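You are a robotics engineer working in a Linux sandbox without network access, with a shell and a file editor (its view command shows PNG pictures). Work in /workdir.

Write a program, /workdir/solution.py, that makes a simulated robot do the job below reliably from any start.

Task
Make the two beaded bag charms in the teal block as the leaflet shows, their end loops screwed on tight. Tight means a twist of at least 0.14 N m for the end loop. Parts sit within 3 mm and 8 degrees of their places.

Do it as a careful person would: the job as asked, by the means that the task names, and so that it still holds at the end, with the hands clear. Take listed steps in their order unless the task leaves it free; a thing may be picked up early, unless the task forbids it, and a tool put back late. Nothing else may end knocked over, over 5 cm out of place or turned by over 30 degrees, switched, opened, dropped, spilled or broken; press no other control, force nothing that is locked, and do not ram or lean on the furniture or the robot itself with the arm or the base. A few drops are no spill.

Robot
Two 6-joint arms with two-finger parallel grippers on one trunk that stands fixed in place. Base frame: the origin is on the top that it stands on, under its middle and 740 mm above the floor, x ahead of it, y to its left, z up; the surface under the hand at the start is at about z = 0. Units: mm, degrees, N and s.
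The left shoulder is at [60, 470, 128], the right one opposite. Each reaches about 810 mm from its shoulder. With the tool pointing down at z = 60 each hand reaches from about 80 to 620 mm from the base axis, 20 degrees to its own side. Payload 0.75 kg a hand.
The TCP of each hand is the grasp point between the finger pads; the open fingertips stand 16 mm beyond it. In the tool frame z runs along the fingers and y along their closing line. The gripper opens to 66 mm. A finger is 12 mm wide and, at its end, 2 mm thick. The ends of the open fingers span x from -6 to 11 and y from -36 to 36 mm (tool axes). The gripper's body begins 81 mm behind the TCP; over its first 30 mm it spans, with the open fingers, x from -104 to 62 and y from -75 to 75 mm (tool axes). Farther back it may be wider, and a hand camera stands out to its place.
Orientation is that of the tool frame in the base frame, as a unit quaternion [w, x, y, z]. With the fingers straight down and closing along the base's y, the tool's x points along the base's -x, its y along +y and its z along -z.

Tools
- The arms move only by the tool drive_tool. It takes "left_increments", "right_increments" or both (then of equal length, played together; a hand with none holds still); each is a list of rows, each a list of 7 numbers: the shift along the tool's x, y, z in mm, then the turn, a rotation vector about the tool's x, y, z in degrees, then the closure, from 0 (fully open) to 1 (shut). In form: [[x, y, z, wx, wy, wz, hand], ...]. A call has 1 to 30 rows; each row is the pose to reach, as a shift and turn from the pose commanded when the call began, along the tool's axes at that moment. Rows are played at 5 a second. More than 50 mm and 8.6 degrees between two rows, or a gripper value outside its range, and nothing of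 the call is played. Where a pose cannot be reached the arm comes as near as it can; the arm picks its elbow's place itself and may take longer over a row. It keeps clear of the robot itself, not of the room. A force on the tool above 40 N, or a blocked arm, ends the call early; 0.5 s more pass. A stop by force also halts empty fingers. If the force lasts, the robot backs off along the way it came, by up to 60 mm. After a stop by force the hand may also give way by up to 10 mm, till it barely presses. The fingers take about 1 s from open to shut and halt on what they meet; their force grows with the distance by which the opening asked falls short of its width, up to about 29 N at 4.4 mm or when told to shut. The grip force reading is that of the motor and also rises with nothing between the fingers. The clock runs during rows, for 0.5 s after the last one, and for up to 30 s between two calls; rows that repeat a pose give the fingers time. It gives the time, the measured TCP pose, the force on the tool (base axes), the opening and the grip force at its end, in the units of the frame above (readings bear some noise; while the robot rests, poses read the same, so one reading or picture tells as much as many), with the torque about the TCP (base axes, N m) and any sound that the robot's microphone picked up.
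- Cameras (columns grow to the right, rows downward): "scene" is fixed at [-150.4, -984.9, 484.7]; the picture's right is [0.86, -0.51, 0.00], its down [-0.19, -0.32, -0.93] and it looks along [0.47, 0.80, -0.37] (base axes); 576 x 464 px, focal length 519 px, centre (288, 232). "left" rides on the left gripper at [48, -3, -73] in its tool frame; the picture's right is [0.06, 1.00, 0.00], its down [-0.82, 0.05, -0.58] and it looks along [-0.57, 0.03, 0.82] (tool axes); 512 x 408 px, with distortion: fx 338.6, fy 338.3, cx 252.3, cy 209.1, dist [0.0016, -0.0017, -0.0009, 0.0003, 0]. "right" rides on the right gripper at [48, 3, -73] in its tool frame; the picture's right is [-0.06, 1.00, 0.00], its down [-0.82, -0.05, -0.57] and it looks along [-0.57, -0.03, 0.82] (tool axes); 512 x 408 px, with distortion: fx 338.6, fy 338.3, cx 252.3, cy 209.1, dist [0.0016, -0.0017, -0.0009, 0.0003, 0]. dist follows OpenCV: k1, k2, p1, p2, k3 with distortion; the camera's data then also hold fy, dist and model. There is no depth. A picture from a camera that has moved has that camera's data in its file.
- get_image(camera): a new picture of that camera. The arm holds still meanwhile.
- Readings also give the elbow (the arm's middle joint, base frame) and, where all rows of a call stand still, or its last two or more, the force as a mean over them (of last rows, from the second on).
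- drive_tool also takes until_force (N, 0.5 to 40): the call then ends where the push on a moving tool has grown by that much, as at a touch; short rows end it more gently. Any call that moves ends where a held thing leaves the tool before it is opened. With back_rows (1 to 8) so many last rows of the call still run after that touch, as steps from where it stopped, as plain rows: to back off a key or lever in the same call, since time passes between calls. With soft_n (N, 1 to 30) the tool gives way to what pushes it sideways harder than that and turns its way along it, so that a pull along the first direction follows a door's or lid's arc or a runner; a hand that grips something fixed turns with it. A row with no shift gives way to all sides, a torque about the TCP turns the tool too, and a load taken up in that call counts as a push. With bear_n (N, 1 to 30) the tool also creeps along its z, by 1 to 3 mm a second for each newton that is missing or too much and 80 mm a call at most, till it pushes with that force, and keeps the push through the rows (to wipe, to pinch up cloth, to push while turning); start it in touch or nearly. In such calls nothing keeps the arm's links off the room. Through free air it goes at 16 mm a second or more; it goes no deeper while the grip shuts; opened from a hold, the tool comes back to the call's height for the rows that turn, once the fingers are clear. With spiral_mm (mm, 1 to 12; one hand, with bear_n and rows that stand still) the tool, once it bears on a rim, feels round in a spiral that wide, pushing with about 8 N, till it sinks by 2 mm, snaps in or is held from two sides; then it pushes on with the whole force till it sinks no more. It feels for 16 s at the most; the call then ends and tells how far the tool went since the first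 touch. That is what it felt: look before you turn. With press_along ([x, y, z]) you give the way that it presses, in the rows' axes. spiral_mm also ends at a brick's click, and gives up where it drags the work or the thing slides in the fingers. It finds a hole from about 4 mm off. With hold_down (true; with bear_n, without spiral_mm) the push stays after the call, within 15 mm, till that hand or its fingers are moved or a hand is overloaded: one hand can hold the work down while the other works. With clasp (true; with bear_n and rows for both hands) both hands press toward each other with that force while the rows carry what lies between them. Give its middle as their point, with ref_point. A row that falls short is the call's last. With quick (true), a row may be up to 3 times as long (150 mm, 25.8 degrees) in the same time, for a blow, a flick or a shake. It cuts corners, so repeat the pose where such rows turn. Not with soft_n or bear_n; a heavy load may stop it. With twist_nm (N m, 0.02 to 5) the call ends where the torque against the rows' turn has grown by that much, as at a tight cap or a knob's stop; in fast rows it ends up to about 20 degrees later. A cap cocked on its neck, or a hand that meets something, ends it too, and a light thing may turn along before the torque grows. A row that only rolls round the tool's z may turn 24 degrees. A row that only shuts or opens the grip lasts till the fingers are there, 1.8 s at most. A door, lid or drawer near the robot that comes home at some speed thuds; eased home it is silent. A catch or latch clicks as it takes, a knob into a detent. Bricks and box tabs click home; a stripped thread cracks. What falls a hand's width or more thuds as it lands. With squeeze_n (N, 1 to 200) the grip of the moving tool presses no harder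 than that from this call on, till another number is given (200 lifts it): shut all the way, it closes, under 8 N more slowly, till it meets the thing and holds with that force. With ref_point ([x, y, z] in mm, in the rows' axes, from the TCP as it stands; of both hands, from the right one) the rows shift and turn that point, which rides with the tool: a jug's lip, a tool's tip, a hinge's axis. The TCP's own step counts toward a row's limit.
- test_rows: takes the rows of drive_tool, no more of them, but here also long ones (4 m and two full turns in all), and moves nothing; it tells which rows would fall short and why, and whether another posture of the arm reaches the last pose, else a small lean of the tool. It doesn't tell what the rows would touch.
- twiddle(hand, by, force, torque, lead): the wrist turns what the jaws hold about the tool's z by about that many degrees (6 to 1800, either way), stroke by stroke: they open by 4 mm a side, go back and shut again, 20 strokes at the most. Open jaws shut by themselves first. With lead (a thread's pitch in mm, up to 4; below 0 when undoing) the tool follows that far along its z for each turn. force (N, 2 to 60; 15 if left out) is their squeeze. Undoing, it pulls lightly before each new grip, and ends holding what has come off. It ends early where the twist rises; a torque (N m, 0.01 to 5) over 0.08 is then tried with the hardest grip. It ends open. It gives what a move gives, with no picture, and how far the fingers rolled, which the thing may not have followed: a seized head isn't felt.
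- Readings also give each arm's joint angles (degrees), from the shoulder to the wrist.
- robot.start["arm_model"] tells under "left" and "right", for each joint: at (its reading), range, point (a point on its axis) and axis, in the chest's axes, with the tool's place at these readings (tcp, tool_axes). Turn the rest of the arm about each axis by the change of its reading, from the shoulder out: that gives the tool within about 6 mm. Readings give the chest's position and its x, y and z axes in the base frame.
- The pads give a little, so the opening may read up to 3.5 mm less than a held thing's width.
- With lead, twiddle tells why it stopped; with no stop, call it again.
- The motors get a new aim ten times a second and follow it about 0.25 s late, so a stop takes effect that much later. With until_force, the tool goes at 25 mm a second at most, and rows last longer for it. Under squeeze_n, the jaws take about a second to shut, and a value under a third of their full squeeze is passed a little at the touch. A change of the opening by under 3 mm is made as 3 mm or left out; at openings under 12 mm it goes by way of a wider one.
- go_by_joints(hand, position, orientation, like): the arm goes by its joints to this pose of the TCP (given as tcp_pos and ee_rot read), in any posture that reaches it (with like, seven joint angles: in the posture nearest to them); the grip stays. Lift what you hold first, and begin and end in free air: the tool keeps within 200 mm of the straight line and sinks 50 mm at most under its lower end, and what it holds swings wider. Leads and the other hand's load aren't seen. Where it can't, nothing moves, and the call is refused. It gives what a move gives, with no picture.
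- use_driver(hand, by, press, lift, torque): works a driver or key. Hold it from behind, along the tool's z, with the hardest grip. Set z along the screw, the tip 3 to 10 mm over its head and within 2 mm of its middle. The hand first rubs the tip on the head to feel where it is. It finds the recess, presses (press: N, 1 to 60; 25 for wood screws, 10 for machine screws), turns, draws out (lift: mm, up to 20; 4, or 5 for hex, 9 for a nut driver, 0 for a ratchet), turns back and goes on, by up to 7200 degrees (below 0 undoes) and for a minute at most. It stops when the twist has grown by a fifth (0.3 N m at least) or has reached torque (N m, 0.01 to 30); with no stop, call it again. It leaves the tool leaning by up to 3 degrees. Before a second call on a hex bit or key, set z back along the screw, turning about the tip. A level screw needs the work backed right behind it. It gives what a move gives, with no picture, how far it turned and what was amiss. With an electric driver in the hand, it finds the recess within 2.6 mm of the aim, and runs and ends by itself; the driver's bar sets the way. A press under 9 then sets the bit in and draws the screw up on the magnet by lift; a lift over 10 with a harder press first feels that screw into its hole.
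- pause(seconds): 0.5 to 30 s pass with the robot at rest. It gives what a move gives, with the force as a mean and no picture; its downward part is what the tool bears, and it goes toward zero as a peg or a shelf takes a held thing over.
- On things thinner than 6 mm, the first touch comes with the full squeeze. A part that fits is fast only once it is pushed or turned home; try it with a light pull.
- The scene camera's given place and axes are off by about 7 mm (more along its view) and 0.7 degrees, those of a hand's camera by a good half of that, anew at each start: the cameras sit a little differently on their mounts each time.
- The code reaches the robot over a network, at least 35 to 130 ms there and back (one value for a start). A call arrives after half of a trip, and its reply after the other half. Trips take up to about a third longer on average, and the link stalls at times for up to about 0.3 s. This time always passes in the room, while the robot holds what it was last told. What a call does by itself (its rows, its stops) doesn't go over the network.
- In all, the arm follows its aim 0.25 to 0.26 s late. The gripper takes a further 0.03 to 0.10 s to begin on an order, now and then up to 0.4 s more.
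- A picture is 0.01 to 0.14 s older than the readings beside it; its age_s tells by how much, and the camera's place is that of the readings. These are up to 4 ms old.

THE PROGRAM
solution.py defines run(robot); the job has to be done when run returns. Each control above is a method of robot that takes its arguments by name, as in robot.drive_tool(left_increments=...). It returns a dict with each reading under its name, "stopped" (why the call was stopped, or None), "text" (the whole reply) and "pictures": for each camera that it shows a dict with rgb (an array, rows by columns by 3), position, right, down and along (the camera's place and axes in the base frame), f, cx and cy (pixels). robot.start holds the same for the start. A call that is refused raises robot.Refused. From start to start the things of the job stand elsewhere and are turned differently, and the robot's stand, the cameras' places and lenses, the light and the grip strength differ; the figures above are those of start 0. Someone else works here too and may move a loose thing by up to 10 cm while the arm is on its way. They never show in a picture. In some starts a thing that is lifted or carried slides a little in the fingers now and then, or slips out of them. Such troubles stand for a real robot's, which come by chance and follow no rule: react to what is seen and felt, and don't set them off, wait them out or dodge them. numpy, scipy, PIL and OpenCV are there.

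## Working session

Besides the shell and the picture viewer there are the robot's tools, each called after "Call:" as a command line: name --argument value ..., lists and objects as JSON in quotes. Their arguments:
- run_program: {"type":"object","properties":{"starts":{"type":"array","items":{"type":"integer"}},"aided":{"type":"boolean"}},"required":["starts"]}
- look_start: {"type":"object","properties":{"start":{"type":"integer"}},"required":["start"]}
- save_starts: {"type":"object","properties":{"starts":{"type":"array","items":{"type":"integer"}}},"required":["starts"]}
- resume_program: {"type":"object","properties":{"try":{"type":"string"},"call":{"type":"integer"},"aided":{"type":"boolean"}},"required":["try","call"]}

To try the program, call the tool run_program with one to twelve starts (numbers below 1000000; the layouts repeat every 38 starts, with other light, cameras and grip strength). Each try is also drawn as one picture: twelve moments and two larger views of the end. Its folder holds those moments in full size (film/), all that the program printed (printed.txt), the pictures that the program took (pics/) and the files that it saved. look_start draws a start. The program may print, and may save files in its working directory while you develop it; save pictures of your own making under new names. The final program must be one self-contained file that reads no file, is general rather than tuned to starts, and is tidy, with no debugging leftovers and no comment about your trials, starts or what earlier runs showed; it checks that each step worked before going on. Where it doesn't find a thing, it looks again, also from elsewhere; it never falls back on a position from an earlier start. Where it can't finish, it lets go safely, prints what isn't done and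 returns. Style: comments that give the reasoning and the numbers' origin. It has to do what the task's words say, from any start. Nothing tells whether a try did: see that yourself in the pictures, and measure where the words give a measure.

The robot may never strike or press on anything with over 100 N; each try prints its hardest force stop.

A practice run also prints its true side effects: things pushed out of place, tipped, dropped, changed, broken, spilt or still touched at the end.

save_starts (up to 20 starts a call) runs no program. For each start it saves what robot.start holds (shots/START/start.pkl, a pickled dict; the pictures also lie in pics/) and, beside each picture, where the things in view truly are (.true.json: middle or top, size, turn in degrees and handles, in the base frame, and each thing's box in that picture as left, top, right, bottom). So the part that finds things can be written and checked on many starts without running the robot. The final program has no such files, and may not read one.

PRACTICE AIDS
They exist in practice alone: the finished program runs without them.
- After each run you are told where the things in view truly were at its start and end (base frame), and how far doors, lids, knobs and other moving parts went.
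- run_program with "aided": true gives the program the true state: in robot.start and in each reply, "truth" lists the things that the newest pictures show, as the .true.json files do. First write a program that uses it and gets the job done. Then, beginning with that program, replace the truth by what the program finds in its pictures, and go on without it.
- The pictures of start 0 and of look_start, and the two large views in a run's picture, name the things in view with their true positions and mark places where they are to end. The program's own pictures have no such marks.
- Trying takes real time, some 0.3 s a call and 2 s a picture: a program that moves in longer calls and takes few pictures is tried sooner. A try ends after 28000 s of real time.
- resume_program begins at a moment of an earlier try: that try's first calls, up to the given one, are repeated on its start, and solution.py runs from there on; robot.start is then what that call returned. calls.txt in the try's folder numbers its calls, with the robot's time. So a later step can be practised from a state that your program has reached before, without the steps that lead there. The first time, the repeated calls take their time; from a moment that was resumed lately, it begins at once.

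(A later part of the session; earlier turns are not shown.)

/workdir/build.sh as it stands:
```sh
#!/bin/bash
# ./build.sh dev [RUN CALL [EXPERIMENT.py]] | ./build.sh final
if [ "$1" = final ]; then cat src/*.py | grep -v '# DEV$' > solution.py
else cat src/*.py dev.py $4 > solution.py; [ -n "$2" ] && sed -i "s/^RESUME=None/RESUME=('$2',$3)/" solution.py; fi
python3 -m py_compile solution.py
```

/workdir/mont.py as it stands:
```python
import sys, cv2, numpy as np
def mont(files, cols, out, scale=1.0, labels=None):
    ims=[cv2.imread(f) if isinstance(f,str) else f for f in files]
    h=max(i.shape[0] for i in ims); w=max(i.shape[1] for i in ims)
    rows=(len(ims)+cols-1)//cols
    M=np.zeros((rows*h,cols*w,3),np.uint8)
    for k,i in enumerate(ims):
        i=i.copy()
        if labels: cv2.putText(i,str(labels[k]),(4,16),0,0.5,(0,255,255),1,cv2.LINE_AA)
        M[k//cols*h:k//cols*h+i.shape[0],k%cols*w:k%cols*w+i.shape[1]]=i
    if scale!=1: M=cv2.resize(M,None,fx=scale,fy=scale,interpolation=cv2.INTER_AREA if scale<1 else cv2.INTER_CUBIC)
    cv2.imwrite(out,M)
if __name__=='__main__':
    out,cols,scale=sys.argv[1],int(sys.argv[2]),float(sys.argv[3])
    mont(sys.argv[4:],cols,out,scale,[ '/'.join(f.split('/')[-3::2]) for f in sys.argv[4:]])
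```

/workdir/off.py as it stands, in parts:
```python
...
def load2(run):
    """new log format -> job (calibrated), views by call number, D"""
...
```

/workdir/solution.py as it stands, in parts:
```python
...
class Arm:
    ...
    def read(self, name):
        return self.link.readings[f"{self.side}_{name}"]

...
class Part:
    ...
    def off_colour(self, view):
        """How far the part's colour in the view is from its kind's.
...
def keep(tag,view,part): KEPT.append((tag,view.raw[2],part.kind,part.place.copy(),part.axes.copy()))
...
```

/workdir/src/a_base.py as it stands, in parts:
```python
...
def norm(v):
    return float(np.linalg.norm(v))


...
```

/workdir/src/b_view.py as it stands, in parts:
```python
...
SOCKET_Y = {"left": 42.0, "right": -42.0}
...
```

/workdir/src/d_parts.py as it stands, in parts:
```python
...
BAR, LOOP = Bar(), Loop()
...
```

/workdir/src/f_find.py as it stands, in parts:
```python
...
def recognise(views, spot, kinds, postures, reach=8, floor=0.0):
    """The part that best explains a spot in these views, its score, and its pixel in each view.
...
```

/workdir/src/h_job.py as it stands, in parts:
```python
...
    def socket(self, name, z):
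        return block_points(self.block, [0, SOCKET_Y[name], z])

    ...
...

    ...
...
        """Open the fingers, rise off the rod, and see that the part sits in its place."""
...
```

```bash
        for grip, lean in [(g, g.standing_lean()) for g in standing[:4]] + [(g, g.lean) for g in grips[:3]]:
            pose = self.plan_rest(grip.arm, part.relative(grip.p, grip.R), lean, arms, goal, obstacles)
            if pose:
                return grip, pose
        raise Trouble(f"there is no way to move the {part.kind}")

    def resting_pose(self, held, spot, R):
        p = Part.resting(held.kind, spot, R @ held.axes).place - R @ held.place
        return above_floor(p, R, -1.0), R

    def plan_rest(self, arm, held, lean, arms, goal, obstacles):
        """A pose with this lean that sets a held part on a free spot near `goal`, ready for the next grip."""
        spots = TABLE[np.linalg.norm((TABLE - at_height(self.block, 0))[:, :2], axis=1) < 330]
        spots = spots[spots[:, 0] > 60]
        free = gaps(obstacles, spots)
        order = np.argsort(np.linalg.norm(spots - goal, axis=1) - 4 * np.minimum(free, 70))
        for spot in spots[order][free[order] > 35][:150]:
            outward = bearing(spot - SHOULDER[arm.side])
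            for yaw in (90, -90, 60, -60, 120, -120, 0, 30, -30):
                p, R = self.resting_pose(held, spot, facing(outward + yaw, lean))
                if self.room(arm, p, R, held.carried(p, R), obstacles) > 9 and slack(inverse(arm.side, p, R)) > 5:
                    part = held.carried(p, R).settled()
                    if part.upright():
                        following = self.grips(part, arms, (0,), obstacles)
                    else:
                        following = [grip for grip in self.grips(part, self.arms, (50, -40), obstacles)
                                     if grip.standing_lean() is not None and grip.cost < 16]
                    if following:
                        return p, R
        return None

    def find_again(self, part, view):
        """Correct a part's pose from a close view; tells whether it is there."""
        middle = part.place + part.axes[:, 2] * 9 * (part.shape is LOOP)
        for postures in (upright if part.upright() else toppled, any_way):
            score, seen, _ = recognise([view], middle, [part.kind], postures, 14, part.floor())
            # On its side, a bead may lean by any angle, and a loop may have rolled.
            rolling = 0.1 if seen.upright() else 12
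            tipping = rolling if isinstance(part.shape, Bead) else 0.05
            match = seen.fit(view, (5, 3, 2), (3, 3, 0.1, tipping, rolling, 8), turn(Z * bearing(seen.axes[:, 0])))
            note("again", part.kind, seen.place, seen.place - part.place, round(seen.tilt()), round(score), round(match, 2), round(seen.off_colour(view), 2))  # DEV
            keep("hover", view, seen)  # DEV
            if score > 15 and match > 0.5:
                part.place, part.axes = seen.place, seen.axes
                return True
        return False

    def hover(self, grip):
        """Look at the part from behind the grip; gives that grip on the part as seen, or None to plan anew."""
        part, before = grip.part, Part(grip.part.kind, grip.part.place, grip.part.axes)
        grip.arm.closure = 1 - opening_for(part) / OPENING
        view = self.look_from(grip.arm, grip.p - grip.R[:, 2] * back_off(part), grip.R)
        if not self.find_again(part, view):
            self.loose.remove(part)
            self.mistaken.append(part.place)
            self.lost_at = part.place
            return None
        if norm(part.place - before.place) > 14 or abs(part.tilt() - before.tilt()) > 15:
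            return None
        if part.upright():
            change = min(wrap(bearing(part.axes[:, 0]) + np.array(part.shape.grip_yaws) - grip.yaw), key=abs)
        else:
            change = wrap(bearing(part.axes[:, 2]) - grip.yaw, 180)
        grip = Grip(grip.arm, part, grip.yaw + change, grip.lean)
        return grip if abs(change) < 20 and self.room(grip.arm, grip.p, grip.R, part, self.obstacles(part)) > 2 else None

    def take(self, grip):
        arm, part, p, R = grip.arm, grip.part, grip.p, grip.R
        arm.line(p - R[:, 2] * (back_off(part) - 22), R, hold=0)
        arm.line(p - R[:, 2] * 10, R, hold=0)
        short = arm.lower(p, R, step=5)
        note("down", part.kind, arm.pose()[0] - p)  # DEV
        if short > 4:
            raise Trouble(f"the fingers met something at the {part.kind}")
        arm.set_opening(0)
        note("gripped", arm.read("width"), arm.read("gripper_force"))  # DEV
        if not -3.5 < arm.read("width") - part.shape.width < 1.5:
            raise Trouble(f"the {part.kind} is not in the fingers as it should be")
        # The pads have centred the part and turned it to face them. As it still rests at
        # a known height, a picture tells how far along them it sits.
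        view = arm.look()
        seen = Part(part.kind, part.relative(*view.tool).place * [1, 0, 1], R.T @ part.axes).carried(*view.tool)
        guess = seen.relative(*view.tool)  # DEV
        match = seen.fit(view, (12, 8, 5, 3, 2), (3, 0.3, 0.15, 0.3, 0.5, 5), turn(Z * grip.yaw))
        held = seen.relative(*view.tool)
        note("taken", part.kind, held.place, held.place - guess.place, turn_of(held.axes @ guess.axes.T), round(match, 2))  # DEV
        keep("taken", view, seen)  # DEV
        if abs(held.place[0] - PAD_X) > 5:
            raise Trouble(f"the {part.kind} sits at the pads' edge")
        arm.held = held
        self.loose.remove(part)
        arm.line(p + Z * 35, R, hold=0)
        self.check_held(arm)

    def check_held(self, arm, view=None):
        """Make sure that the part is still in the fingers; in a view, see whether it has slid down or swung."""
        if not arm.holding():
            raise Trouble(f"the {arm.held.kind} slipped out")
        if view is not None:
            part = arm.held.carried(*view.tool)
            match = part.fit(view, (10, 6, 3, 2), (0.4, 0.2, 1.5, 0.3, 3, 1.5), view.tool[1])
            note("held", part.kind, arm.held.place, part.relative(*view.tool).place - arm.held.place, turn_of(part.relative(*view.tool).axes @ arm.held.axes.T), round(match, 2))  # DEV
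            keep("held", view, part)  # DEV
            arm.held = part.relative(*view.tool)

    def set_down(self, arm, p, R):
        spot = p + R @ arm.held.place
        self.check_held(arm, self.look_from(arm, p + Z * 35, R))
        p, R = self.resting_pose(arm.held, spot, R)
        arm.line(p + Z * 8, R, hold=0)
        arm.lower(p - Z, R, step=4)
        note("set down", arm.pose()[0] - p)  # DEV
        part = arm.held.carried(*arm.pose()).settled()
        arm.held = None
        self.loose.append(part)
        arm.set_opening(opening_for(part))
        arm.line(p - R[:, 2] * back_off(part) if part.shape is BAR else p + Z * 45, R, hold=0)

    def stock(self, kind, count):
        """This many loose parts of a kind. Missing ones are sought where they were lost, then everywhere."""
        middle = at_height(self.block, 0)
        for near, radius in ((middle if self.lost_at is None else self.lost_at, 130), (middle, 400)):
            wanted = [kind] * (count - sum(part.kind == kind for part in self.loose))
            if wanted:
                self.search(wanted, near, radius, True)
        if wanted:
            raise GiveUp(f"the {kind} was not found")
        return [part for part in self.loose if part.kind == kind]

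    def fetch(self, kind, count, arms, goal):
        """Get one of the `count` loose parts of a kind upright into the upright fingers of one of `arms`."""
        for _ in range(12):
            # Of two alike, each socket gets the one on its own side.
            part = max(self.stock(kind, count), key=lambda part: part.place[1] * (goal[1] - self.block[1]))
            direct = self.grips(part, arms, (0,), self.obstacles(part)) if part.upright() else []
            grip, rest = (direct[0], None) if direct else self.plan_move(part, arms, goal)
            note("fetch", kind, grip.arm.side, part.place, round(grip.yaw), grip.lean, round(grip.cost, 1), rest and rest[0])  # DEV
            self.failed.append(grip)
            grip = self.hover(grip)
            if grip:
                self.take(grip)
                self.failed.pop()
                if not rest:
                    return grip.arm
                self.set_down(grip.arm, *rest)
        raise Trouble(f"the {kind} could not be taken")

    def get_clear(self):
        """After a trouble: rise off any rod, and set down what is still held."""
        arm = self.active
        self.lost_at, R = arm.pose()
        if not arm.holding():
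            arm.held = None
            arm.set_opening(max(arm.read("width") + 12, 36))
        arm.rise(170)
        if arm.held is not None:
            rest = self.plan_rest(arm, arm.held, -np.degrees(np.arcsin(R[2, 0])), self.arms, self.lost_at, self.obstacles())
            if rest is None:
                raise GiveUp(f"there is no free spot for the {arm.held.kind}")
            self.set_down(arm, *rest)


# ------------------------------------------------------------------ the job

# The leaflet's steps: both bars, then the beads layer by layer, then both end loops.
PATTERN = {"left": ["bar", "red", "gold", "white", "black", "pink", "loop"],
           "right": ["bar", "green", "black", "blue", "gold", "yellow", "loop"]}
FOOT_Z = 24.0               # the middle of a seated bar's foot: the sockets are 10 mm deep
TIP_HEIGHT = FOOT_Z + BAR.TIP
# A bar either stands flat in its socket, or jams there at 6 degrees or more: 10 mm off at its tip.
LEANING = 5.5
# Where a hole that has missed the rod's tip is tried next, in mm along the tool's x and y.
MISSES = ((0, 0), (1.3, 0), (-1.3, 0), (0, 1.3), (0, -1.3), (2.6, 0), (-2.6, 0))
STROKES = 14                # the thread takes about four turns
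# Twist readings in N m, of which the wrist's friction makes up about 0.025: the one
# aimed at, and the one that will do where a weak grip slips round the barrel first.
TIGHT, TIGHT_ENOUGH = 0.2, 0.175


def righted(R, part):
    """The tool axes nearest to R that hold this part, given in tool axes, upright."""
    axis = R @ part.axes[:, 2]
    return swing(axis * np.sign(axis[2]), Z) @ R


class Job(Picker):
    def socket(self, name, z):
        return block_points(self.block, [0, SOCKET_Y[name], z])

    def plumb(self, name, point):
        """A point on a bar, or, if the bar leans, where that point belongs."""
        own = self.socket(name, point[2])
        return own if norm(point - own) > LEANING else point

    def next_part(self, name):
        """The part that comes next in a socket, in its place."""
        stack = self.stacks[name]
        kind = PATTERN[name][len(stack)]
        z = stack[-1].place[2] + (stack[-1].shape.height + SHAPES[kind].height) / 2 if stack else FOOT_Z
        return Part(kind, self.socket(name, z), turn(Z * self.block[2]))

    def still_to_do(self):
        return {name: PATTERN[name][len(stack):] for name, stack in self.stacks.items()}

    def arms_at(self, name):
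        """The arms that can work with upright fingers all the way down a socket's rod."""
        def reaches(arm, z):
            p = self.socket(name, z)
            return slack(inverse(arm.side, p, facing(bearing(p - SHOULDER[arm.side])))) > 0

        arms = [arm for arm in self.arms if reaches(arm, 35) and reaches(arm, 175)]
        if not arms:
            raise GiveUp("the block is out of reach")
        return arms

    def working_axes(self, arm, name, yaws, heights, roll=None):
        """Of these headings, the clearest for upright work over a socket, with little rolling or a given roll."""
        others = [part.balls() for part in self.loose + sum((s for n, s in self.stacks.items() if n != name), [])]
        obstacles = np.vstack([above(self.fixed, BLOCK_TOP)] + others)

        def cost(yaw):
            poses = [inverse(arm.side, self.socket(name, z), facing(yaw)) for z in heights]
            room = min(clearance(arm.side, q, 36, obstacles) for q in poses)
            turning = abs(poses[0][5] - (arm.joints()[5] if roll is None else roll))
            # Looking toward the other socket, the camera has the plain top of the block behind the rod.
            astray = max(abs(wrap(yaw - bearing(self.socket(name, 0) - at_height(self.block, 0)) - 180)) - 50, 0)
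            return 100 * (abs(poses[0][5]) > 150) + max(20 - room, 0) + (turning + astray) / 60

        return facing(min(yaws, key=cost))

    # ---- bars

    def seat(self, arm, name):
        """Put the held bar into its socket.

        It has only half a millimetre of play, so it goes in tipped, one corner first,
        is pushed into the socket's corner, and is straightened on its way down.
        """
        R = self.working_axes(arm, name, self.block[2] + np.arange(0, 360, 90), (40, 100))
        view = self.look_from(arm, self.socket(name, BLOCK_TOP + 60) - R @ arm.held.place, R)
        self.check_held(arm, view)
        # The block's edges in this picture tell where the socket is for this posture of the arm.
        place, axes = view.place, view.axes
        if fit_block(view, self.block, [n for n in SOCKET_Y if not self.stacks[n]], (12, 8, 4, 2, 2), (3, 0.3)) is None:  # DEV
            note("no block fit", fit_block.share)  # DEV
        view.place, view.axes = place, axes  # DEV
        fit_block(view, self.block, [n for n in SOCKET_Y if not self.stacks[n]], (12, 8, 4, 2, 2), (3, 0.3))
        mouth = place + axes @ view.axes.T @ (self.socket(name, BLOCK_TOP) - view.place)
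        square = turn(Z * (self.block[2] + turn_of(axes @ view.axes.T)[2]))
        note("mouth", mouth - self.socket(name, BLOCK_TOP), turn_of(axes @ view.axes.T))  # DEV
        held = arm.held
        R = righted(R, held)
        R = turn(Z * wrap(bearing(square[:, 0]) - bearing(R @ held.axes[:, 0]), 90)) @ R
        diagonal = square @ [1, 1, 0]
        tipped = turn(unit(np.cross(Z, diagonal)) * 10) @ R
        corner = held.place + R.T @ (10 * diagonal - 10 * Z)

        def tipped_at(inset, height):
            return mouth + diagonal * (SOCKET_HALF - inset) + Z * height - tipped @ corner

        arm.line(tipped_at(2.3, 12), tipped, hold=0)
        arm.lower(tipped_at(2.3, -4), tipped, step=4)
        note("corner", arm.pose()[0] - tipped_at(2.3, 0))  # DEV
        arm.line(tipped_at(-1.8, -4.5), tipped, step=1.2)
        note("swept", arm.pose()[0] - tipped_at(0, 0))  # DEV
        seated = above_floor(mouth + Z * (FOOT_Z - BLOCK_TOP) - R @ held.place, R, mouth[2] + 0.5)
        arm.line(seated + Z * 4, R, step=1.5, hold=0)
        short = arm.lower(seated, R, step=2)
        note("seated", arm.pose()[0] - seated)  # DEV
        if short > 4:
            raise Trouble("the bar did not enter its socket")

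    # ---- beads

    def find_tip(self, view, name):
        """Where a view shows the tip of a socket's rod, standing or leaning, or None."""
        tip = self.socket(name, TIP_HEIGHT)
        for reach in (3.5, 18):
            rod = Part("rod", self.socket(name, FOOT_Z), np.eye(3))
            score, pixel = Patch(view, tip, 5).match(rod, reach, toll=2)
            rod.place = view.on_level(view.project(tip) + pixel - view.project(rod.place), TIP_HEIGHT) - Z * BAR.TIP
            match = rod.fit(view, (1.5, 1.5), (0.4, 0.4, 0.05, 0.05, 0.05, 0.05))
            note("rod", view.tool[1].T @ (rod.place + Z * BAR.TIP - tip), round(score, 1), round(match, 2))  # DEV
            keep("rod", view, rod)  # DEV
            if score > 2.5 and match > 0.6:
                return rod.place + Z * BAR.TIP
        return None

    def over_tip(self, arm, name, R, miss):
        """Bring the mouth of the held part's hole just above the rod's tip; gives the pose at which they meet."""
        mouth = Z * arm.held.shape.height / 2
        for height in (38, 55, 75):                 # from lower down, the part would hide the tip
            view = self.look_from(arm, self.socket(name, TIP_HEIGHT + height) + mouth - R @ arm.held.place, R)
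            self.check_held(arm, view)
            tip = self.find_tip(view, name)
            if tip is not None:
                break
        else:
            raise Trouble("the rod's tip is not to be seen")
        if arm.held.carried(*view.tool).tilt() > 4:
            R = righted(R, arm.held)
        meeting = tip + mouth - R @ (arm.held.place + [*miss, 0])
        arm.line(meeting + Z * 12, R, step=12, hold=0)
        arm.line(meeting + Z * 4, R, step=4)
        first = arm.pose()[0] - meeting  # DEV
        arm.settle(meeting)
        note("over", first, arm.pose()[0] - meeting)  # DEV
        self.check_held(arm)
        p, R = arm.pose()
        return at_height(p, meeting[2]), R

    def thread(self, arm, name):
        """Lead the held bead down its rod, onto what is already there."""
        goal = self.next_part(name)
        axes = self.working_axes(arm, name, range(0, 360, 15), (goal.place[2] + 11, 170))
        for miss in MISSES:
            p, R = self.over_tip(arm, name, axes, miss)
            short = arm.lower(p - Z * 6.5, R, step=3)
            note("entry", miss, arm.pose()[0] - p, arm.read("contact_force"))  # DEV
            if short < 2.5:
                break
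            arm.line(p + Z * 10, R, hold=0)
        else:
            raise Trouble(f"the {goal.kind} bead did not go onto its rod")
        bottom = self.plumb(name, at_height(p + R @ arm.held.place, goal.place[2] + 0.8)) - R @ arm.held.place
        arm.line(bottom, R, step=12)
        note("bottom", arm.pose()[0] - bottom)  # DEV

    # ---- end loops

    def roll_range(self, arm, name):
        """The widest range of the last joint in which the hand turns freely over a rod."""
        q = inverse(arm.side, self.socket(name, 122), facing(0))
        angles = np.arange(-135, 136, 15)
        runs = ndimage.label([clearance(arm.side, np.r_[q[:5], angle], 36, self.fixed) > 12 for angle in angles])[0]
        return angles[runs == np.bincount(runs, runs > 0).argmax()][[0, -1]]

    def has_caught(self, arm, name):
        """Whether the thread holds the loop already, so that the beads come along when it is lifted a little.

        The bar stands loose in its socket: lifting such a loop away would pull the charm out.
        """
        p, R = arm.pose()
        before = arm.look()
        arm.line(p + Z * 5, R, step=2.5, hold=2)
        after = arm.look()
        front = np.array([self.socket(name, z) + R @ [9, y, 0] for z in range(66, 98) for y in range(-12, 13)])
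        front = front[before.shows(before.project(front))]
        pixels = before.project(front)
        hanging, standing = (np.abs(sample(after.rgb, at) - sample(before.rgb, pixels)).mean()
                             for at in (pixels, after.project(front)))
        note("caught?", arm.pose()[0] - p, hanging, standing)  # DEV
        if hanging < standing:
            arm.lower(p - Z * 2, R, step=2.5)
        return hanging < standing

    def start_loop(self, arm, name):
        """Start the held loop on its thread; gives the place of its barrel."""
        first, last = self.roll_range(arm, name)
        axes = self.working_axes(arm, name, range(0, 360, 15), (120, 170), roll=first)
        for miss in MISSES:
            p, R = self.over_tip(arm, name, axes, miss)
            # The rod goes 5.5 mm into the barrel before the threads meet.
            sunk = 7 - arm.lower(p - Z * 7, R, step=3)
            note("touch", miss, arm.pose()[0] - p, arm.read("contact_force"))  # DEV
            if sunk > 3 or self.has_caught(arm, name):
                break
            arm.line(p + Z * 12, R, hold=0)
        else:
            raise Trouble("the end loop did not go onto its rod")
        barrel = p + R @ arm.held.place
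        arm.held = None                             # from here on it stays with the bar
        shift = self.plumb(name, barrel) - barrel
        if shift.any():
            arm.line(arm.pose()[0] + shift - Z, R, step=3)
        arm.roll(max(last - arm.joints()[5], 0))
        note("started", first, last, arm.pose()[0] - p, arm.read("contact_force"), arm.twist())  # DEV
        return barrel + shift

    def tighten(self, arm, name, barrel):
        """Turn the loop stroke by stroke, until two readings show it tight."""
        first, last = self.roll_range(arm, name)
        barrel = at_height(barrel, self.next_part(name).place[2] + 1.5)
        twists, enough = [0.0, 0.0], TIGHT
        for _ in range(STROKES):
            arm.set_opening(34)
            arm.roll(first - arm.aimed()[5], hold=0)
            R = facing(bearing(-arm.pose()[1][:, 0]))
            # Taken off its middle, the barrel would be squeezed out of the pads.
            arm.line(barrel - R @ LOOP.grip, R)
            arm.settle(barrel - R @ LOOP.grip, within=0.8)
            note("stroke", arm.pose()[0] - barrel + R @ LOOP.grip)  # DEV
            arm.set_opening(0)
            if arm.read("width") < LOOP.width - 4:
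                raise Trouble("the end loop is not on its rod")
            barrel = self.plumb(name, barrel)
            arm.rest_at(barrel - R @ LOOP.grip - Z * 2, R)      # a light push keeps the bar down in its socket
            if self.stroke(arm, last, twists):
                enough = max(enough - 0.01, TIGHT_ENOUGH)
            if sorted(twists)[-2] > enough:
                return
        raise Trouble("the end loop does not get tight")

    def stroke(self, arm, last, twists):
        """Turn as far as the wrist goes or until the loop is tight, noting the twists; tells if the pads slipped."""
        most, slipped = 0.0, False
        seen = []  # DEV
        while not slipped and arm.aimed()[5] < last and sorted(twists)[-2] < TIGHT + 0.02:
            # From where the loop meets the beads, the twist rises by 0.004 N m a degree.
            arm.roll(min(30 if max(twists[-4:]) < 0.09 else 7, last + 1 - arm.aimed()[5]))
            twists.append(arm.twist())
            seen.append("%.2f/%.1f" % (twists[-1], arm.read("width")))  # DEV
            most = max(most, twists[-1])
            slipped = most > 0.15 and twists[-1] < most - 0.08
        note("twists", *seen)  # DEV
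        arm.roll(-3, hold=0)
        return slipped

    # ---- the whole

    def seen_in_place(self, view, name):
        """Where a view shows a socket's next part sitting, or None."""
        goal = self.next_part(name)
        score, seen, _ = recognise([view], goal.place, [goal.kind], upright, 18 if goal.shape is LOOP else 12,
                                   goal.place[2] - goal.shape.height / 2)
        note("placed", goal.kind, seen.place - goal.place, round(score), round(seen.off_colour(view), 2))  # DEV
        keep("placed", view, seen)  # DEV
        return seen.place if score > 15 else None

    def let_go(self, arm, name):
        """Open the fingers, rise off the rod, and see that the part sits in its place."""
        goal = self.next_part(name)
        arm.held = None
        arm.set_opening(goal.shape.width + 12)
        arm.rise(180 if goal.shape is LOOP else 160)
        place = self.seen_in_place(arm.look(), name)
        if place is None:
            raise Trouble(f"the {goal.kind} is not in its place")
        if goal.shape is LOOP and norm(place - goal.place) > LEANING:
            raise Trouble("the charm leans")

    def recover(self, name):
        """Get clear after a trouble; gives the part's place if it has come to sit in its socket all the same."""
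        arm, held = self.active, self.active.holding()
        self.get_clear()
        if not held and norm((self.lost_at - self.socket(name, 0))[:2]) < 25:
            ahead = bearing(-arm.pose()[1][:, 0])
            for side in (60, -60):
                R = self.working_axes(arm, name, ahead + side + np.arange(-30, 31, 15), (175,))
                place = self.seen_in_place(self.look_from(arm, self.socket(name, 175), R), name)
                if place is not None:
                    return place
        return None

    def put(self, name):
        """Bring a socket's next part to its place, mending what goes wrong on the way."""
        goal, trouble = self.next_part(name), None
        count = sum(self.still_to_do().values(), []).count(goal.kind)
        for _ in range(8):
            try:
                place = self.recover(name) if trouble else None
                if place is None:
                    arm = self.fetch(goal.kind, count, self.arms_at(name), goal.place)
                    place = {BAR: self.seat, LOOP: self.start_loop}.get(goal.shape, self.thread)(arm, name)
                if goal.shape is LOOP:
                    self.tighten(self.active, name, place)
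                self.let_go(self.active, name)
                self.stacks[name].append(goal)
                return
            except Trouble as newest:
                note("TROUBLE", newest)  # DEV
                trouble = newest
        raise GiveUp(str(trouble))

    def make_charms(self):
        self.survey()
        self.take_stock(PATTERN["left"] + PATTERN["right"])
        for _ in PATTERN["left"]:
            for name in PATTERN:
                self.put(name)
        self.park(self.active)
EOF
cat > src/i_run.py <<'EOF'


def run(robot):
    job = Job(robot)
    setbacks = (GiveUp, Trouble, robot.Refused)
    try:
        job.make_charms()
    except setbacks as reason:
        if job.active is not None:
            with contextlib.suppress(*setbacks):
                job.get_clear()
            with contextlib.suppress(*setbacks):
                job.park(job.active)
        print(f"Stopped: {reason}.")
        for name, kinds in job.still_to_do().items():
            if kinds:
                print(f"Not done on the {name} charm: {', '.join(kinds)}.")
    else:
        print("Both charms stand in the block, with their end loops tight.")
EOF
python3 - <<'EOF'
s=open('/workdir/src/a_base.py').read()
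s='''"""Make the two beaded bag charms in the teal block.

The arms' readings are some degrees off, so both arms first calibrate themselves
on the block with their hand cameras. The parts are then found by matching their
outlines, and each one is looked at again from close by, taken, stood upright if
it lies, seen in the fingers, put in its place and seen there. The end loops are
turned stroke by stroke until the wrist feels that they are tight.

Units are mm, degrees, N and N m. A pose is a place p and a matrix of axes R.
"""

import contextlib
'''+s
open('/workdir/src/a_base.py','w').write(s)
s=open('/workdir/dev.py').read()
s=s.replace('''def _put2(self,kind,name):
    if len(self.stacks[name])>PATTERN[name].index(kind): return
    STATES[CALLS[0]]=state(self); note('== PUT',kind,name); _put(self,kind,name)''','''LAYER={'left':0,'right':0}
def _put2(self,name):
    LAYER[name]+=1
    if len(self.stacks[name])>=LAYER[name] and RESUME and 'experiment' not in globals(): return
    STATES[CALLS[0]]=state(self); note('== PUT',self.next_part(name).kind,name); _put(self,name)''')
open('/workdir/dev.py','w').write(s)
EOF
./build.sh dev && cat > y8.py <<'EOF'
from off import *
import off
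note=lambda *a:None
pos={};neg={};wide=[]
for s in (2,5,6,8,9,11,12):
  job,V,D=load2(f'025_start{s}'); last={}
  for t,c,kind,p,A in D['kept']:
    v=V[c]; name=min(SOCKET_Y,key=lambda n:norm((job.socket(n,0)-p)[:2]))
    if t=='placed':
        def sc(v):
            g=job.next_part(name); return recognise([v],g.place,[g.kind],upright,18 if g.shape is LOOP else 12,g.place[2]-g.shape.height/2)[0]
        pos.setdefault(kind,[]).append(round(sc(v)))
        if name in last: neg.setdefault(kind,[]).append(round(sc(last[name])))
        elif 'left' in last and name=='right': neg.setdefault(kind,[]).append(round(sc(last['left'])))
        last[name]=v; job.stacks[name].append(job.next_part(name))
    if t=='rod':
        tip=job.socket(name,TIP_HEIGHT); rod=Part('rod',job.socket(name,FOOT_Z),np.eye(3))
        a,pa=Patch(v,tip,5).match(rod,3.5,toll=2); b,pb=Patch(v,tip,5).match(rod,18,toll=2)
        wide.append((a,b,norm(pa-pb)))
for k in pos: print(k,sorted(pos[k]),sorted(neg.get(k,[])))
w=np.array(wide); print(len(w),w[w[:,2]>3])
EOF
python3 y8.py
```

```text
bar [74, 76, 76, 76, 77, 80, 81, 83, 83, 85, 85, 86, 90, 91] [-49, -46, -42, -41, -34, -32, -32]
red [38, 38, 39, 44, 44, 45, 47] [-62, -61, -60, -59, -58, -56, -54]
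green [23, 24, 29, 32, 32, 33, 34] [-36, -36, -35, -35, -34, -33, -26]
gold [33, 43, 44, 45, 46, 46, 47, 48, 49, 49, 49, 50, 52, 55] [-53, -53, -50, -47, -46, -43, -31, -4, -3, -2, -2, 0, 9, 9]
black [31, 31, 33, 34, 34, 34, 35, 36, 36, 39, 39, 40, 41, 42] [-18, -12, -11, -11, -7, -6, -2, 8, 9, 13, 15, 17, 18, 20]
white [36, 42, 42, 46, 49, 50, 50] [-4, -4, -4, 1, 2, 8, 36]
blue [38, 38, 38, 38, 40, 43, 47] [-34, -30, -29, -29, -28, -21, -21]
pink [42, 43, 46, 46, 49, 50, 52] [-6, -4, -2, -1, 0, 0, 4]
yellow [37, 39, 42, 43, 45, 48, 51] [1, 1, 3, 3, 4, 7, 8]
loop [28, 29, 32, 32, 33, 34, 34, 34, 34, 35, 36, 37, 38, 40] [-48, -36, -34, -28, -21, -18, -14, -7, -5, -3, -3, -1, 0, 1]
92 []
```

```bash
cd /workdir && cat > y8.py <<'EOF'
from off import *
note=lambda *a:None
pos={};neg={}
for s in (2,5,6,8,9,11,12):
  job,V,D=load2(f'025_start{s}'); last={}
  for t,c,kind,p,A in D['kept']:
    v=V[c]; name=min(SOCKET_Y,key=lambda n:norm((job.socket(n,0)-p)[:2]))
    if t=='placed':
        def sc(v,g): return recognise([v],g.place,[g.kind],upright,18 if g.shape is LOOP else 12,g.place[2]-g.shape.height/2)[0]
        if len(job.stacks[name])>1:
            g,b=job.next_part(name),job.stacks[name][-1]
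            pos.setdefault(kind,[]).append(round(sc(v,g)-sc(v,b))); neg.setdefault(kind,[]).append(round(sc(last[name],g)-sc(last[name],b)))
        last[name]=v; job.stacks[name].append(job.next_part(name))
for k in pos: print(k,sorted(pos[k]),sorted(neg.get(k,[])))
EOF
python3 y8.py
```

```text
gold [54, 55, 57, 58, 59, 61, 74, 81, 104, 104, 104, 104, 105, 107] [-92, -91, -88, -87, -86, -84, -78, -48, -47, -41, -41, -38, -38, -34]
black [39, 39, 40, 44, 44, 45, 45, 46, 48, 49, 49, 50, 52, 56] [-44, -40, -40, -39, -38, -37, -36, -33, -33, -33, -32, -29, -28, -27]
white [29, 30, 30, 34, 35, 36, 36] [-50, -48, -48, -47, -44, -39, 3]
blue [47, 55, 58, 60, 61, 61, 64] [-69, -68, -63, -60, -60, -57, -55]
pink [47, 49, 49, 52, 53, 54, 57] [-42, -41, -40, -40, -40, -37, -34]
yellow [9, 18, 19, 19, 20, 27, 28] [-50, -49, -48, -47, -46, -41, -40]
loop [4, 5, 8, 8, 8, 9, 11, 32, 33, 33, 37, 40, 41, 46] [-94, -85, -85, -71, -63, -57, -54, -53, -53, -53, -50, -48, -43, -42]
```

```bash
cd /workdir && python3 - <<'EOF'
p='src/h_job.py'; s=open(p).read()
i=s.index("        goal = self.next_part(name)\n        score, seen, _ = recognise([view], goal.place"); j=s.index("    def let_go(")
s=s[:i]+'''        def rated(part):
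            return recognise([view], part.place, [part.kind], upright, 18 if part.shape is LOOP else 12,
                             part.place[2] - part.shape.height / 2)

        score, seen, _ = rated(self.next_part(name))
        # Without it, the bead below would show whole, and score at least 25 more.
        below = [rated(bead)[0] - 12 for bead in self.stacks[name][1:][-1:]]
        note("placed", seen.kind, seen.place - self.next_part(name).place, round(score), np.round(below), round(seen.off_colour(view), 2))  # DEV
        keep("placed", view, seen)  # DEV
        return seen.place if score > max([15] + below) else None

'''+s[j:]
open(p,'w').write(s)
EOF
./build.sh dev; python3 -m pyflakes solution.py 2>&1 | head
```

```text
python3.13: No module named pyflakes
```

Call:
run_program --starts '[6,10,1,4]' --aided true

```text
start 6: the program ran to its end; ended at 1011 s after 657 calls; force stops 0; side effects: none; picture: runs/026_start6/film.png
truly, at the start (base frame, mm): charm bar middle [195.0, 28.0, 49.0], turned -117.0 degrees; round bead middle [112.0, 121.0, 9.0], turned 72.0 degrees; flat bead middle [288.0, -385.0, 5.0], turned -93.0 degrees; long bead middle [293.0, 101.0, 10.0], turned 28.0 degrees; flat bead middle [262.0, -270.0, 5.0], turned -149.0 degrees; faceted bead middle [179.0, 278.0, 8.0], turned -68.0 degrees; charm bar middle [331.0, -213.0, 49.0], turned -72.0 degrees; faceted bead middle [187.0, -241.0, 8.0], turned -163.0 degrees; flat bead middle [117.0, 55.0, 5.0], turned -42.0 degrees; round bead middle [222.0, 216.0, 9.0], turned 133.0 degrees; flat bead middle [125.0, -313.0, 5.0], turned 0.0 degrees; long bead middle [184.0, -399.0, 10.0], turned -123.0 degrees; end loop middle [141.0, -65.0, 8.0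], turned 152.0 degrees; end loop middle [293.0, -339.0, 8.0], turned -3.0 degrees; leaflet middle [512.0, -32.0, 133.0], turned -76.0 degrees; bead pattern card middle [475.0, -376.0, 133.0], turned -91.0 degrees
truly, at the end (base frame, mm): charm bar middle [260.0, -48.0, 63.0], turned 179.0 degrees; round bead middle [261.0, -48.0, 43.0], turned 137.0 degrees; flat bead middle [260.0, -131.0, 80.0], turned -60.0 degrees; long bead middle [261.0, -48.0, 71.0], turned 128.0 degrees; flat bead middle [259.0, -132.0, 53.0], turned -119.0 degrees; faceted bead middle [261.0, -48.0, 97.0], turned -73.0 degrees; charm bar middle [260.0, -132.0, 63.0], turned -2.0 degrees; faceted bead middle [259.0, -132.0, 41.0], turned -171.0 degrees; flat bead middle [261.0, -48.0, 85.0], turned -117.0 degrees; round bead middle [260.0, -132.0, 67.0], turned -168.0 degrees; flat bead middle [260.0, -48.0, 56.0], turned 1.0 degrees; long bead middle [260.0, -131.0, 95.0], turned -7.0 degrees; end loop middle [261.0, -48.0, 121.0], turned -20.0 degrees; end loop middle [259.0, -131.0, 121.0], turned 130.0 degrees; bead pattern card middle [475.0, -376.0, 133.0], turned -91.0 degrees
done 657
troubles: []

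start 10: the program ran to its end; ended at 917 s after 585 calls; force stops 0; side effects: none; picture: runs/026_start10/film.png
truly, at the start (base frame, mm): charm bar middle [160.0, 127.0, 49.0], turned -105.0 degrees; round bead middle [4.0, 118.0, 9.0], turned -59.0 degrees; flat bead middle [137.0, -114.0, 5.0], turned -42.0 degrees; long bead middle [74.0, -40.0, 10.0], turned 127.0 degrees; flat bead middle [174.0, -236.0, 5.0], turned 127.0 degrees; faceted bead middle [270.0, -171.0, 8.0], turned -24.0 degrees; charm bar middle [242.0, -219.0, 49.0], turned -80.0 degrees; faceted bead middle [84.0, -191.0, 8.0], turned 21.0 degrees; flat bead middle [119.0, -34.0, 5.0], turned -56.0 degrees; round bead middle [251.0, 167.0, 9.0], turned 14.0 degrees; flat bead middle [88.0, -260.0, 5.0], turned -9.0 degrees; long bead middle [166.0, -177.0, 10.0], turned 54.0 degrees; end loop middle [313.0, 88.0, 8.0], turned 108.0 degrees; leaflet middle [513.0, 68.0, 133.0], turned -91.0 degrees; bead pattern card middle [453.0, -358.0, 133.0], turned -128.0 degrees
truly, at the end (base frame, mm): charm bar middle [210.0, 2.0, 63.0], turned -93.0 degrees; round bead middle [209.0, 2.0, 43.0], turned 45.0 degrees; flat bead middle [210.0, 2.0, 56.0], turned -50.0 degrees; long bead middle [210.0, 2.0, 71.0], turned 108.0 degrees; flat bead middle [210.0, -82.0, 53.0], turned 115.0 degrees; faceted bead middle [209.0, 2.0, 97.0], turned -61.0 degrees; charm bar middle [210.0, -82.0, 63.0], turned -93.0 degrees; faceted bead middle [210.0, -82.0, 41.0], turned 53.0 degrees; flat bead middle [210.0, 3.0, 85.0], turned -59.0 degrees; round bead middle [210.0, -82.0, 67.0], turned 87.0 degrees; flat bead middle [211.0, -82.0, 80.0], turned -26.0 degrees; long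 bead middle [211.0, -82.0, 95.0], turned 47.0 degrees; end loop middle [211.0, 3.0, 121.0], turned 53.0 degrees; end loop middle [211.0, -83.0, 121.0], turned -51.0 degrees; bead pattern card middle [453.0, -358.0, 133.0], turned -128.0 degrees; sign post middle [253.0, -783.0, 103.0], turned 90.0 degrees
done 585
troubles: []

start 1: the program ran to its end; ended at 951 s after 602 calls; force stops 0; side effects: none; picture: runs/026_start1/film.png
truly, at the start (base frame, mm): charm bar middle [387.0, 151.0, 49.0], turned -129.0 degrees; round bead middle [56.0, 160.0, 9.0], turned 23.0 degrees; flat bead middle [292.0, -299.0, 5.0], turned 165.0 degrees; long bead middle [206.0, -79.0, 10.0], turned -110.0 degrees; faceted bead middle [181.0, 86.0, 8.0], turned -96.0 degrees; charm bar middle [341.0, -176.0, 49.0], turned -50.0 degrees; flat bead middle [434.0, 320.0, 5.0], turned -95.0 degrees; round bead middle [379.0, 90.0, 9.0], turned 132.0 degrees; flat bead middle [433.0, -236.0, 5.0], turned -40.0 degrees; long bead middle [435.0, -23.0, 10.0], turned -101.0 degrees; end loop middle [244.0, 104.0, 8.0], turned 60.0 degrees; end loop middle [379.0, -293.0, 8.0], turned 149.0 degrees; leaflet middle [568.0, 36.0, 133.0], turned -92.0 degrees; bead pattern card middle [578.0, -460.0, 133.0], turned -109.0 degrees
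truly, at the end (base frame, mm): charm bar middle [310.0, 2.0, 63.0], turned 178.0 degrees; round bead middle [310.0, 2.0, 43.0], turned -51.0 degrees; flat bead middle [310.0, -82.0, 80.0], turned 176.0 degrees; long bead middle [310.0, 2.0, 71.0], turned 153.0 degrees; flat bead middle [310.0, -83.0, 53.0], turned 69.0 degrees; faceted bead middle [310.0, 2.0, 97.0], turned -164.0 degrees; charm bar middle [310.0, -82.0, 63.0], turned -3.0 degrees; faceted bead middle [310.0, -83.0, 41.0], turned -82.0 degrees; flat bead middle [310.0, 1.0, 85.0], turned -143.0 degrees; round bead middle [310.0, -82.0, 67.0], turned 164.0 degrees; flat bead middle [310.0, 2.0, 56.0], turned -3.0 degrees; long bead middle [310.0, -83.0, 95.0], turned -123.0 degrees; end loop middle [311.0, 2.0, 121.0], turned -25.0 degrees; end loop middle [310.0, -81.0, 121.0], turned 82.0 degrees; oval stone middle [255.0, 560.0, 8.0], turned -65.0 degrees; bead pattern card middle [578.0, -460.0, 133.0], turned -109.0 degrees
done 602
troubles: []

start 4: the program ran to its end; ended at 934 s after 604 calls; force stops 0; side effects: none; picture: runs/026_start4/film.png
truly, at the start (base frame, mm): charm bar middle [278.0, 152.0, 49.0], turned -89.0 degrees; round bead middle [248.0, 218.0, 9.0], turned 140.0 degrees; long bead middle [176.0, 55.0, 10.0], turned -85.0 degrees; flat bead middle [368.0, -269.0, 5.0], turned 149.0 degrees; faceted bead middle [437.0, 12.0, 8.0], turned -59.0 degrees; charm bar middle [293.0, -223.0, 49.0], turned -80.0 degrees; faceted bead middle [368.0, -162.0, 8.0], turned 113.0 degrees; flat bead middle [345.0, 277.0, 5.0], turned -59.0 degrees; round bead middle [319.0, 193.0, 9.0], turned -48.0 degrees; flat bead middle [167.0, -218.0, 5.0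], turned -57.0 degrees; end loop middle [181.0, 188.0, 8.0], turned 12.0 degrees; end loop middle [455.0, -131.0, 8.0], turned 46.0 degrees; leaflet middle [604.0, -9.0, 133.0], turned -93.0 degrees
truly, at the end (base frame, mm): charm bar middle [310.0, 2.0, 63.0], turned -92.0 degrees; round bead middle [310.0, 2.0, 43.0], turned 128.0 degrees; flat bead middle [310.0, 2.0, 56.0], turned -14.0 degrees; long bead middle [310.0, 2.0, 71.0], turned -177.0 degrees; flat bead middle [310.0, -82.0, 53.0], turned 173.0 degrees; faceted bead middle [310.0, 2.0, 97.0], turned -62.0 degrees; charm bar middle [310.0, -82.0, 63.0], turned -1.0 degrees; faceted bead middle [310.0, -82.0, 41.0], turned 125.0 degrees; flat bead middle [310.0, 2.0, 85.0], turned -88.0 degrees; round bead middle [309.0, -82.0, 67.0], turned -3.0 degrees; flat bead middle [310.0, -82.0, 80.0], turned -49.0 degrees; long bead middle [309.0, -82.0, 95.0], turned 63.0 degrees; end loop middle [311.0, 2.0, 121.0], turned -1.0 degrees; end loop middle [310.0, -83.0, 121.0], turned -86.0 degrees; oval stone middle [255.0, 560.0, 8.0], turned -65.0 degrees; bead pattern card middle [557.0, -461.0, 133.0], turned -79.0 degrees
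done 604
troubles: []
```

```bash
cd /workdir && cat > st.py <<'EOF'
import sys,glob,re,numpy as np
np.set_printoptions(precision=2,suppress=True,linewidth=200)
L=[(f.split('/')[1],l) for g in sys.argv[1:] for f in sorted(glob.glob(f'runs/{g}*/notes.txt')) for l in open(f)]
def nums(l): return [float(x) for x in re.findall(r'-?\d+\.?\d*(?:e-?\d+)?',l)[2:]]
def show(tag,cols,names,bykind=False,flag=None):
    rows=[(r,l,nums(l)) for r,l in L if l.split()[2:3]==[tag]]
    groups={}
    for r,l,n in rows: groups.setdefault((l.split()[3] if l.split()[3] in('bar','loop') else 'bead') if bykind else '',[]).append(n)
    for k,g in groups.items():
        g=np.array([[n[c] for c in cols] for n in g]); print(tag,k,len(g),' | '.join('%s %s'%(nm,np.percentile(g[:,i],[0,5,50,95,100]).round(2)) for i,nm in enumerate(names)))
    if flag:
        for r,l,n in rows:
            if flag(n): print('   !',r,l.strip()[:170])
show('taken',[0,3,8,9],['x','dx','rz','match'],True,lambda n:n[9]<0.5 or abs(n[3])>2.5)
show('held',[3,5,7,9],['dx','dz','ry','match'],True,lambda n:n[9]<0.45 or abs(n[5])>1.5 or abs(n[7])>4)
show('rod',[0,1,3,4],['x','y','score','match'],False,lambda n:n[3]<4)
show('entry',[4,7],['z','F'],False,lambda n:n[0] or n[1])
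show('touch',[4,7],['z','F'],False,lambda n:n[0] or n[1] or n[4]>-4)
show('down',[2],['z']); show('seated',[2],['z']); show('bottom',[2],['z'])
show('placed',[0,1,3],['x','y','score'],True,lambda n:n[3]<22)
show('again',[7,8],['score','match'],True,lambda n:n[7]<22 or n[8]<0.55)
for r,l in L:
    if 'TROUBLE' in l or 'SOUND' in l or 'no block' in l or 'caught' in l or 'Traceback' in l: print('   T',r,l.strip()[:170])
print('grip',sorted({r:round(nums(l)[1]) for r,l in L if ' gripped' in l}.values()))
EOF
python3 st.py 026
```

```text
taken bar 8 x [1.2  1.38 2.8  3.23 3.3 ] | dx [-1.1  -1.03 -0.35 -0.04  0.  ] | rz [-0.7  -0.66 -0.05  0.53  0.6 ] | match [0.79 0.8  0.86 0.92 0.93]
taken bead 52 x [1.5  2.08 3.   4.34 4.6 ] | dx [-1.   -0.64 -0.1   0.5   0.6 ] | rz [-6.2  -4.98  0.25  5.35  9.7 ] | match [0.49 0.63 0.86 0.97 0.98]
taken loop 19 x [1.8  1.89 3.2  5.3  5.3 ] | dx [-0.9  -0.63 -0.3   0.51  1.5 ] | rz [-3.9  -2.73 -0.2   3.49 10.6 ] | match [0.45 0.5  0.65 0.76 0.78]
   ! 026_start6 307 448 taken gold [ 2.6  0.  12.6] [-0.3  0.  -0.1] [-0.1  0.9  1.7] 0.49
   ! 026_start6 403 578 taken loop [ 1.8  0.3 11.9] [-0.6  0.3 -0.6] [ 2.4 -0.7 -2.6] 0.45
held bar 8 dx [-0.6  -0.5  -0.1   0.06  0.1 ] | dz [-0.3  -0.16  0.2   1.32  1.6 ] | ry [-0.2  -0.2   0.2   0.46  0.5 ] | match [0.82 0.82 0.92 0.96 0.96]
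held bead 52 dx [-3.1  -1.84 -0.3   0.2   0.4 ] | dz [-0.9  -0.64  0.65  3.44  6.3 ] | ry [-1.4  -0.94  0.55  3.34  7.8 ] | match [0.66 0.72 0.88 0.98 1.  ]
held loop 20 dx [-0.9  -0.71 -0.1   0.7   0.8 ] | dz [-2.4  -1.54  0.7   1.6   1.6 ] | ry [-1.1  -0.62  1.05  2.72  3.1 ] | match [0.5  0.56 0.68 0.79 0.84]
   ! 026_start1 75 142 held bar [ 2.6  0.  17.4] [-0.6 -0.1  1.6] [ 0.   0.4 -0.2] 0.91
   ! 026_start1 102 188 held red [ 3.6  0.  11.1] [-1.3 -0.1  2.7] [-0.2  0.5  0.7] 0.81
   ! 026_start1 122 214 held green [2.4 0.1 9.5] [-1.4 -0.1  3.2] [-0.2  2.   0.1] 0.81
   ! 026_start1 298 443 held pink [ 4.1  0.  11. ] [-0.9 -0.1  3.4] [-0.   3.5 -0.1] 0.7
   ! 026_start1 319 468 held yellow [4.4 0.2 6.5] [-2.  -0.3  3.5] [0.1 0.6 0.1] 0.87
   ! 026_start1 356 528 held loop [ 2.9 -0.2 11.5] [-0.9 -0.2  1.6] [-0.4 -0.5 -2.5] 0.75
   ! 026_start10 293 438 held pink [ 4.6 -0.   9.3] [-0.4  0.1  1.7] [-0.2  3.3  0. ] 0.78
   ! 026_start4 316 457 held yellow [ 4.1  0.  11.1] [-0.7  0.1  1.6] [-0.1  0.3 -0.3] 0.84
   ! 026_start4 340 490 held loop [ 3.2  0.  11.9] [-0.3  0.1  1.6] [-0.1  2.7  1.4] 0.69
   ! 026_start4 495 745 held loop [ 3.8 -0.  12.2] [-0.4 -0.2  1.6] [-0.1  2.3 -0.4] 0.77
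   ! 026_start6 95 173 held red [ 4.4  0.  13.2] [-0.4  0.   2.1] [ 0.2  1.7 -1.3] 0.98
   ! 026_start6 158 256 held gold [ 1.5  0.  14. ] [-1.7  0.1  5.7] [-0.   7.8 -0. ] 0.85
   ! 026_start6 371 540 held yellow [ 1.7  0.2 13.3] [-3.1 -0.2  6.3] [ 0.   1.7 -0.3] 0.66
   ! 026_start6 557 833 held loop [ 5.3  0.1 11.4] [ 0.8 -0.  -2.4] [-0.3 -1.1  0.7] 0.64
rod  50 x [-0.9  -0.76  0.4   1.61  2.  ] | y [-1.3  -0.96  0.    0.55  1.9 ] | score [ 4.9   6.14  9.05 12.53 14.1 ] | match [0.58 0.68 0.86 1.   1.  ]
entry  40 z [-8.7  -7.7  -6.45 -5.4  -5.3 ] | F [1.2  1.4  2.55 3.7  4.  ]
touch  8 z [-7.3  -7.23 -5.75 -3.28 -3.1 ] | F [ 1.9   2.56  7.8  12.53 13.3 ]
   ! 026_start10 498 755 touch (0, 0) [ 0.8  1.3 -3.6] [1.3, 1.7, 13.3]
   ! 026_start6 563 840 touch (0, 0) [ 0.3  0.  -3.1] [0.3, -0.6, 11.1]
down  79 z [-2.1  -0.91  0.2   0.9   1.4 ]
seated  8 z [0.   0.   0.2  0.96 1.  ]
bottom  40 z [-3.7  -0.82  0.1   1.2   1.5 ]
placed bar 8 x [-1.5  -1.25  0.    0.52  0.8 ] | y [-0.7  -0.49  0.    0.    0.  ] | score [72.   73.05 80.   84.65 85.  ]
placed bead 40 x [-2.4  -1.7  -0.35  1.1   1.6 ] | y [-2.1  -1.7   0.    0.92  1.8 ] | score [28.  30.  42.5 52.  53. ]
placed loop 8 x [-0.9  -0.58  0.    0.8   0.8 ] | y [-0.6  -0.5   0.    0.86  0.9 ] | score [30.  31.4 36.5 40.3 41. ]
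again bar 8 score [59.  60.4 66.  71.6 73. ] | match [0.71 0.71 0.72 0.82 0.83]
again bead 56 score [-69.    45.    61.    68.25  71.  ] | match [0.   0.45 0.93 0.99 1.  ]
again loop 23 score [16.  17.1 40.  62.5 64. ] | match [0.37 0.37 0.75 0.96 0.97]
   ! 026_start1 86 161 again red [ 54.4 162.9   9. ] [-8.2  4.1  0. ] 0 -69 0.0 0.89
   ! 026_start1 86 161 again red [ 57.6 163.9  10.8] [-5.   5.1  1.8] 90 -59 0.0 0.89
   ! 026_start1 468 723 again loop [ 393.3 -279.8    7.9] [17.  25.8 -0.1] 90 20 0.4 0.18
   ! 026_start1 468 723 again loop [ 393.3 -279.8    7.9] [17.  25.8 -0.1] 90 18 0.4 0.18
   ! 026_start1 476 736 again loop [ 392.7 -279.2    7.9] [17.2 26.4 -0.1] 90 18 0.37 0.15
   ! 026_start1 476 736 again loop [ 392.7 -279.2    7.9] [17.2 26.4 -0.1] 90 16 0.37 0.15
   ! 026_start1 484 748 again loop [ 378.7 -303.     7.8] [ 3.   2.9 -0.2] 90 17 0.54 0.08
   ! 026_start6 142 230 again gold [ 130.5 -313.     4.5] [-1.2  0.8 -0. ] 0 61 0.45 0.21
   ! 026_start6 142 230 again gold [ 130.5 -313.     4.5] [-1.2  0.8 -0. ] 0 61 0.45 0.21
   T 026_start1 75 142 no block fit (np.float64(0.7415730337078652), np.float64(0.9295774647887324))
   T 026_start4 57 111 no block fit (np.float64(0.6632653061224489), np.float64(0.8783783783783784))
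   T 026_start4 76 139 no block fit (np.float64(0.7159090909090909), np.float64(0.9))
   T 026_start6 74 144 no block fit (np.float64(0.7368421052631579), np.float64(0.8860759493670886))
grip [20, 23, 29, 33]
```

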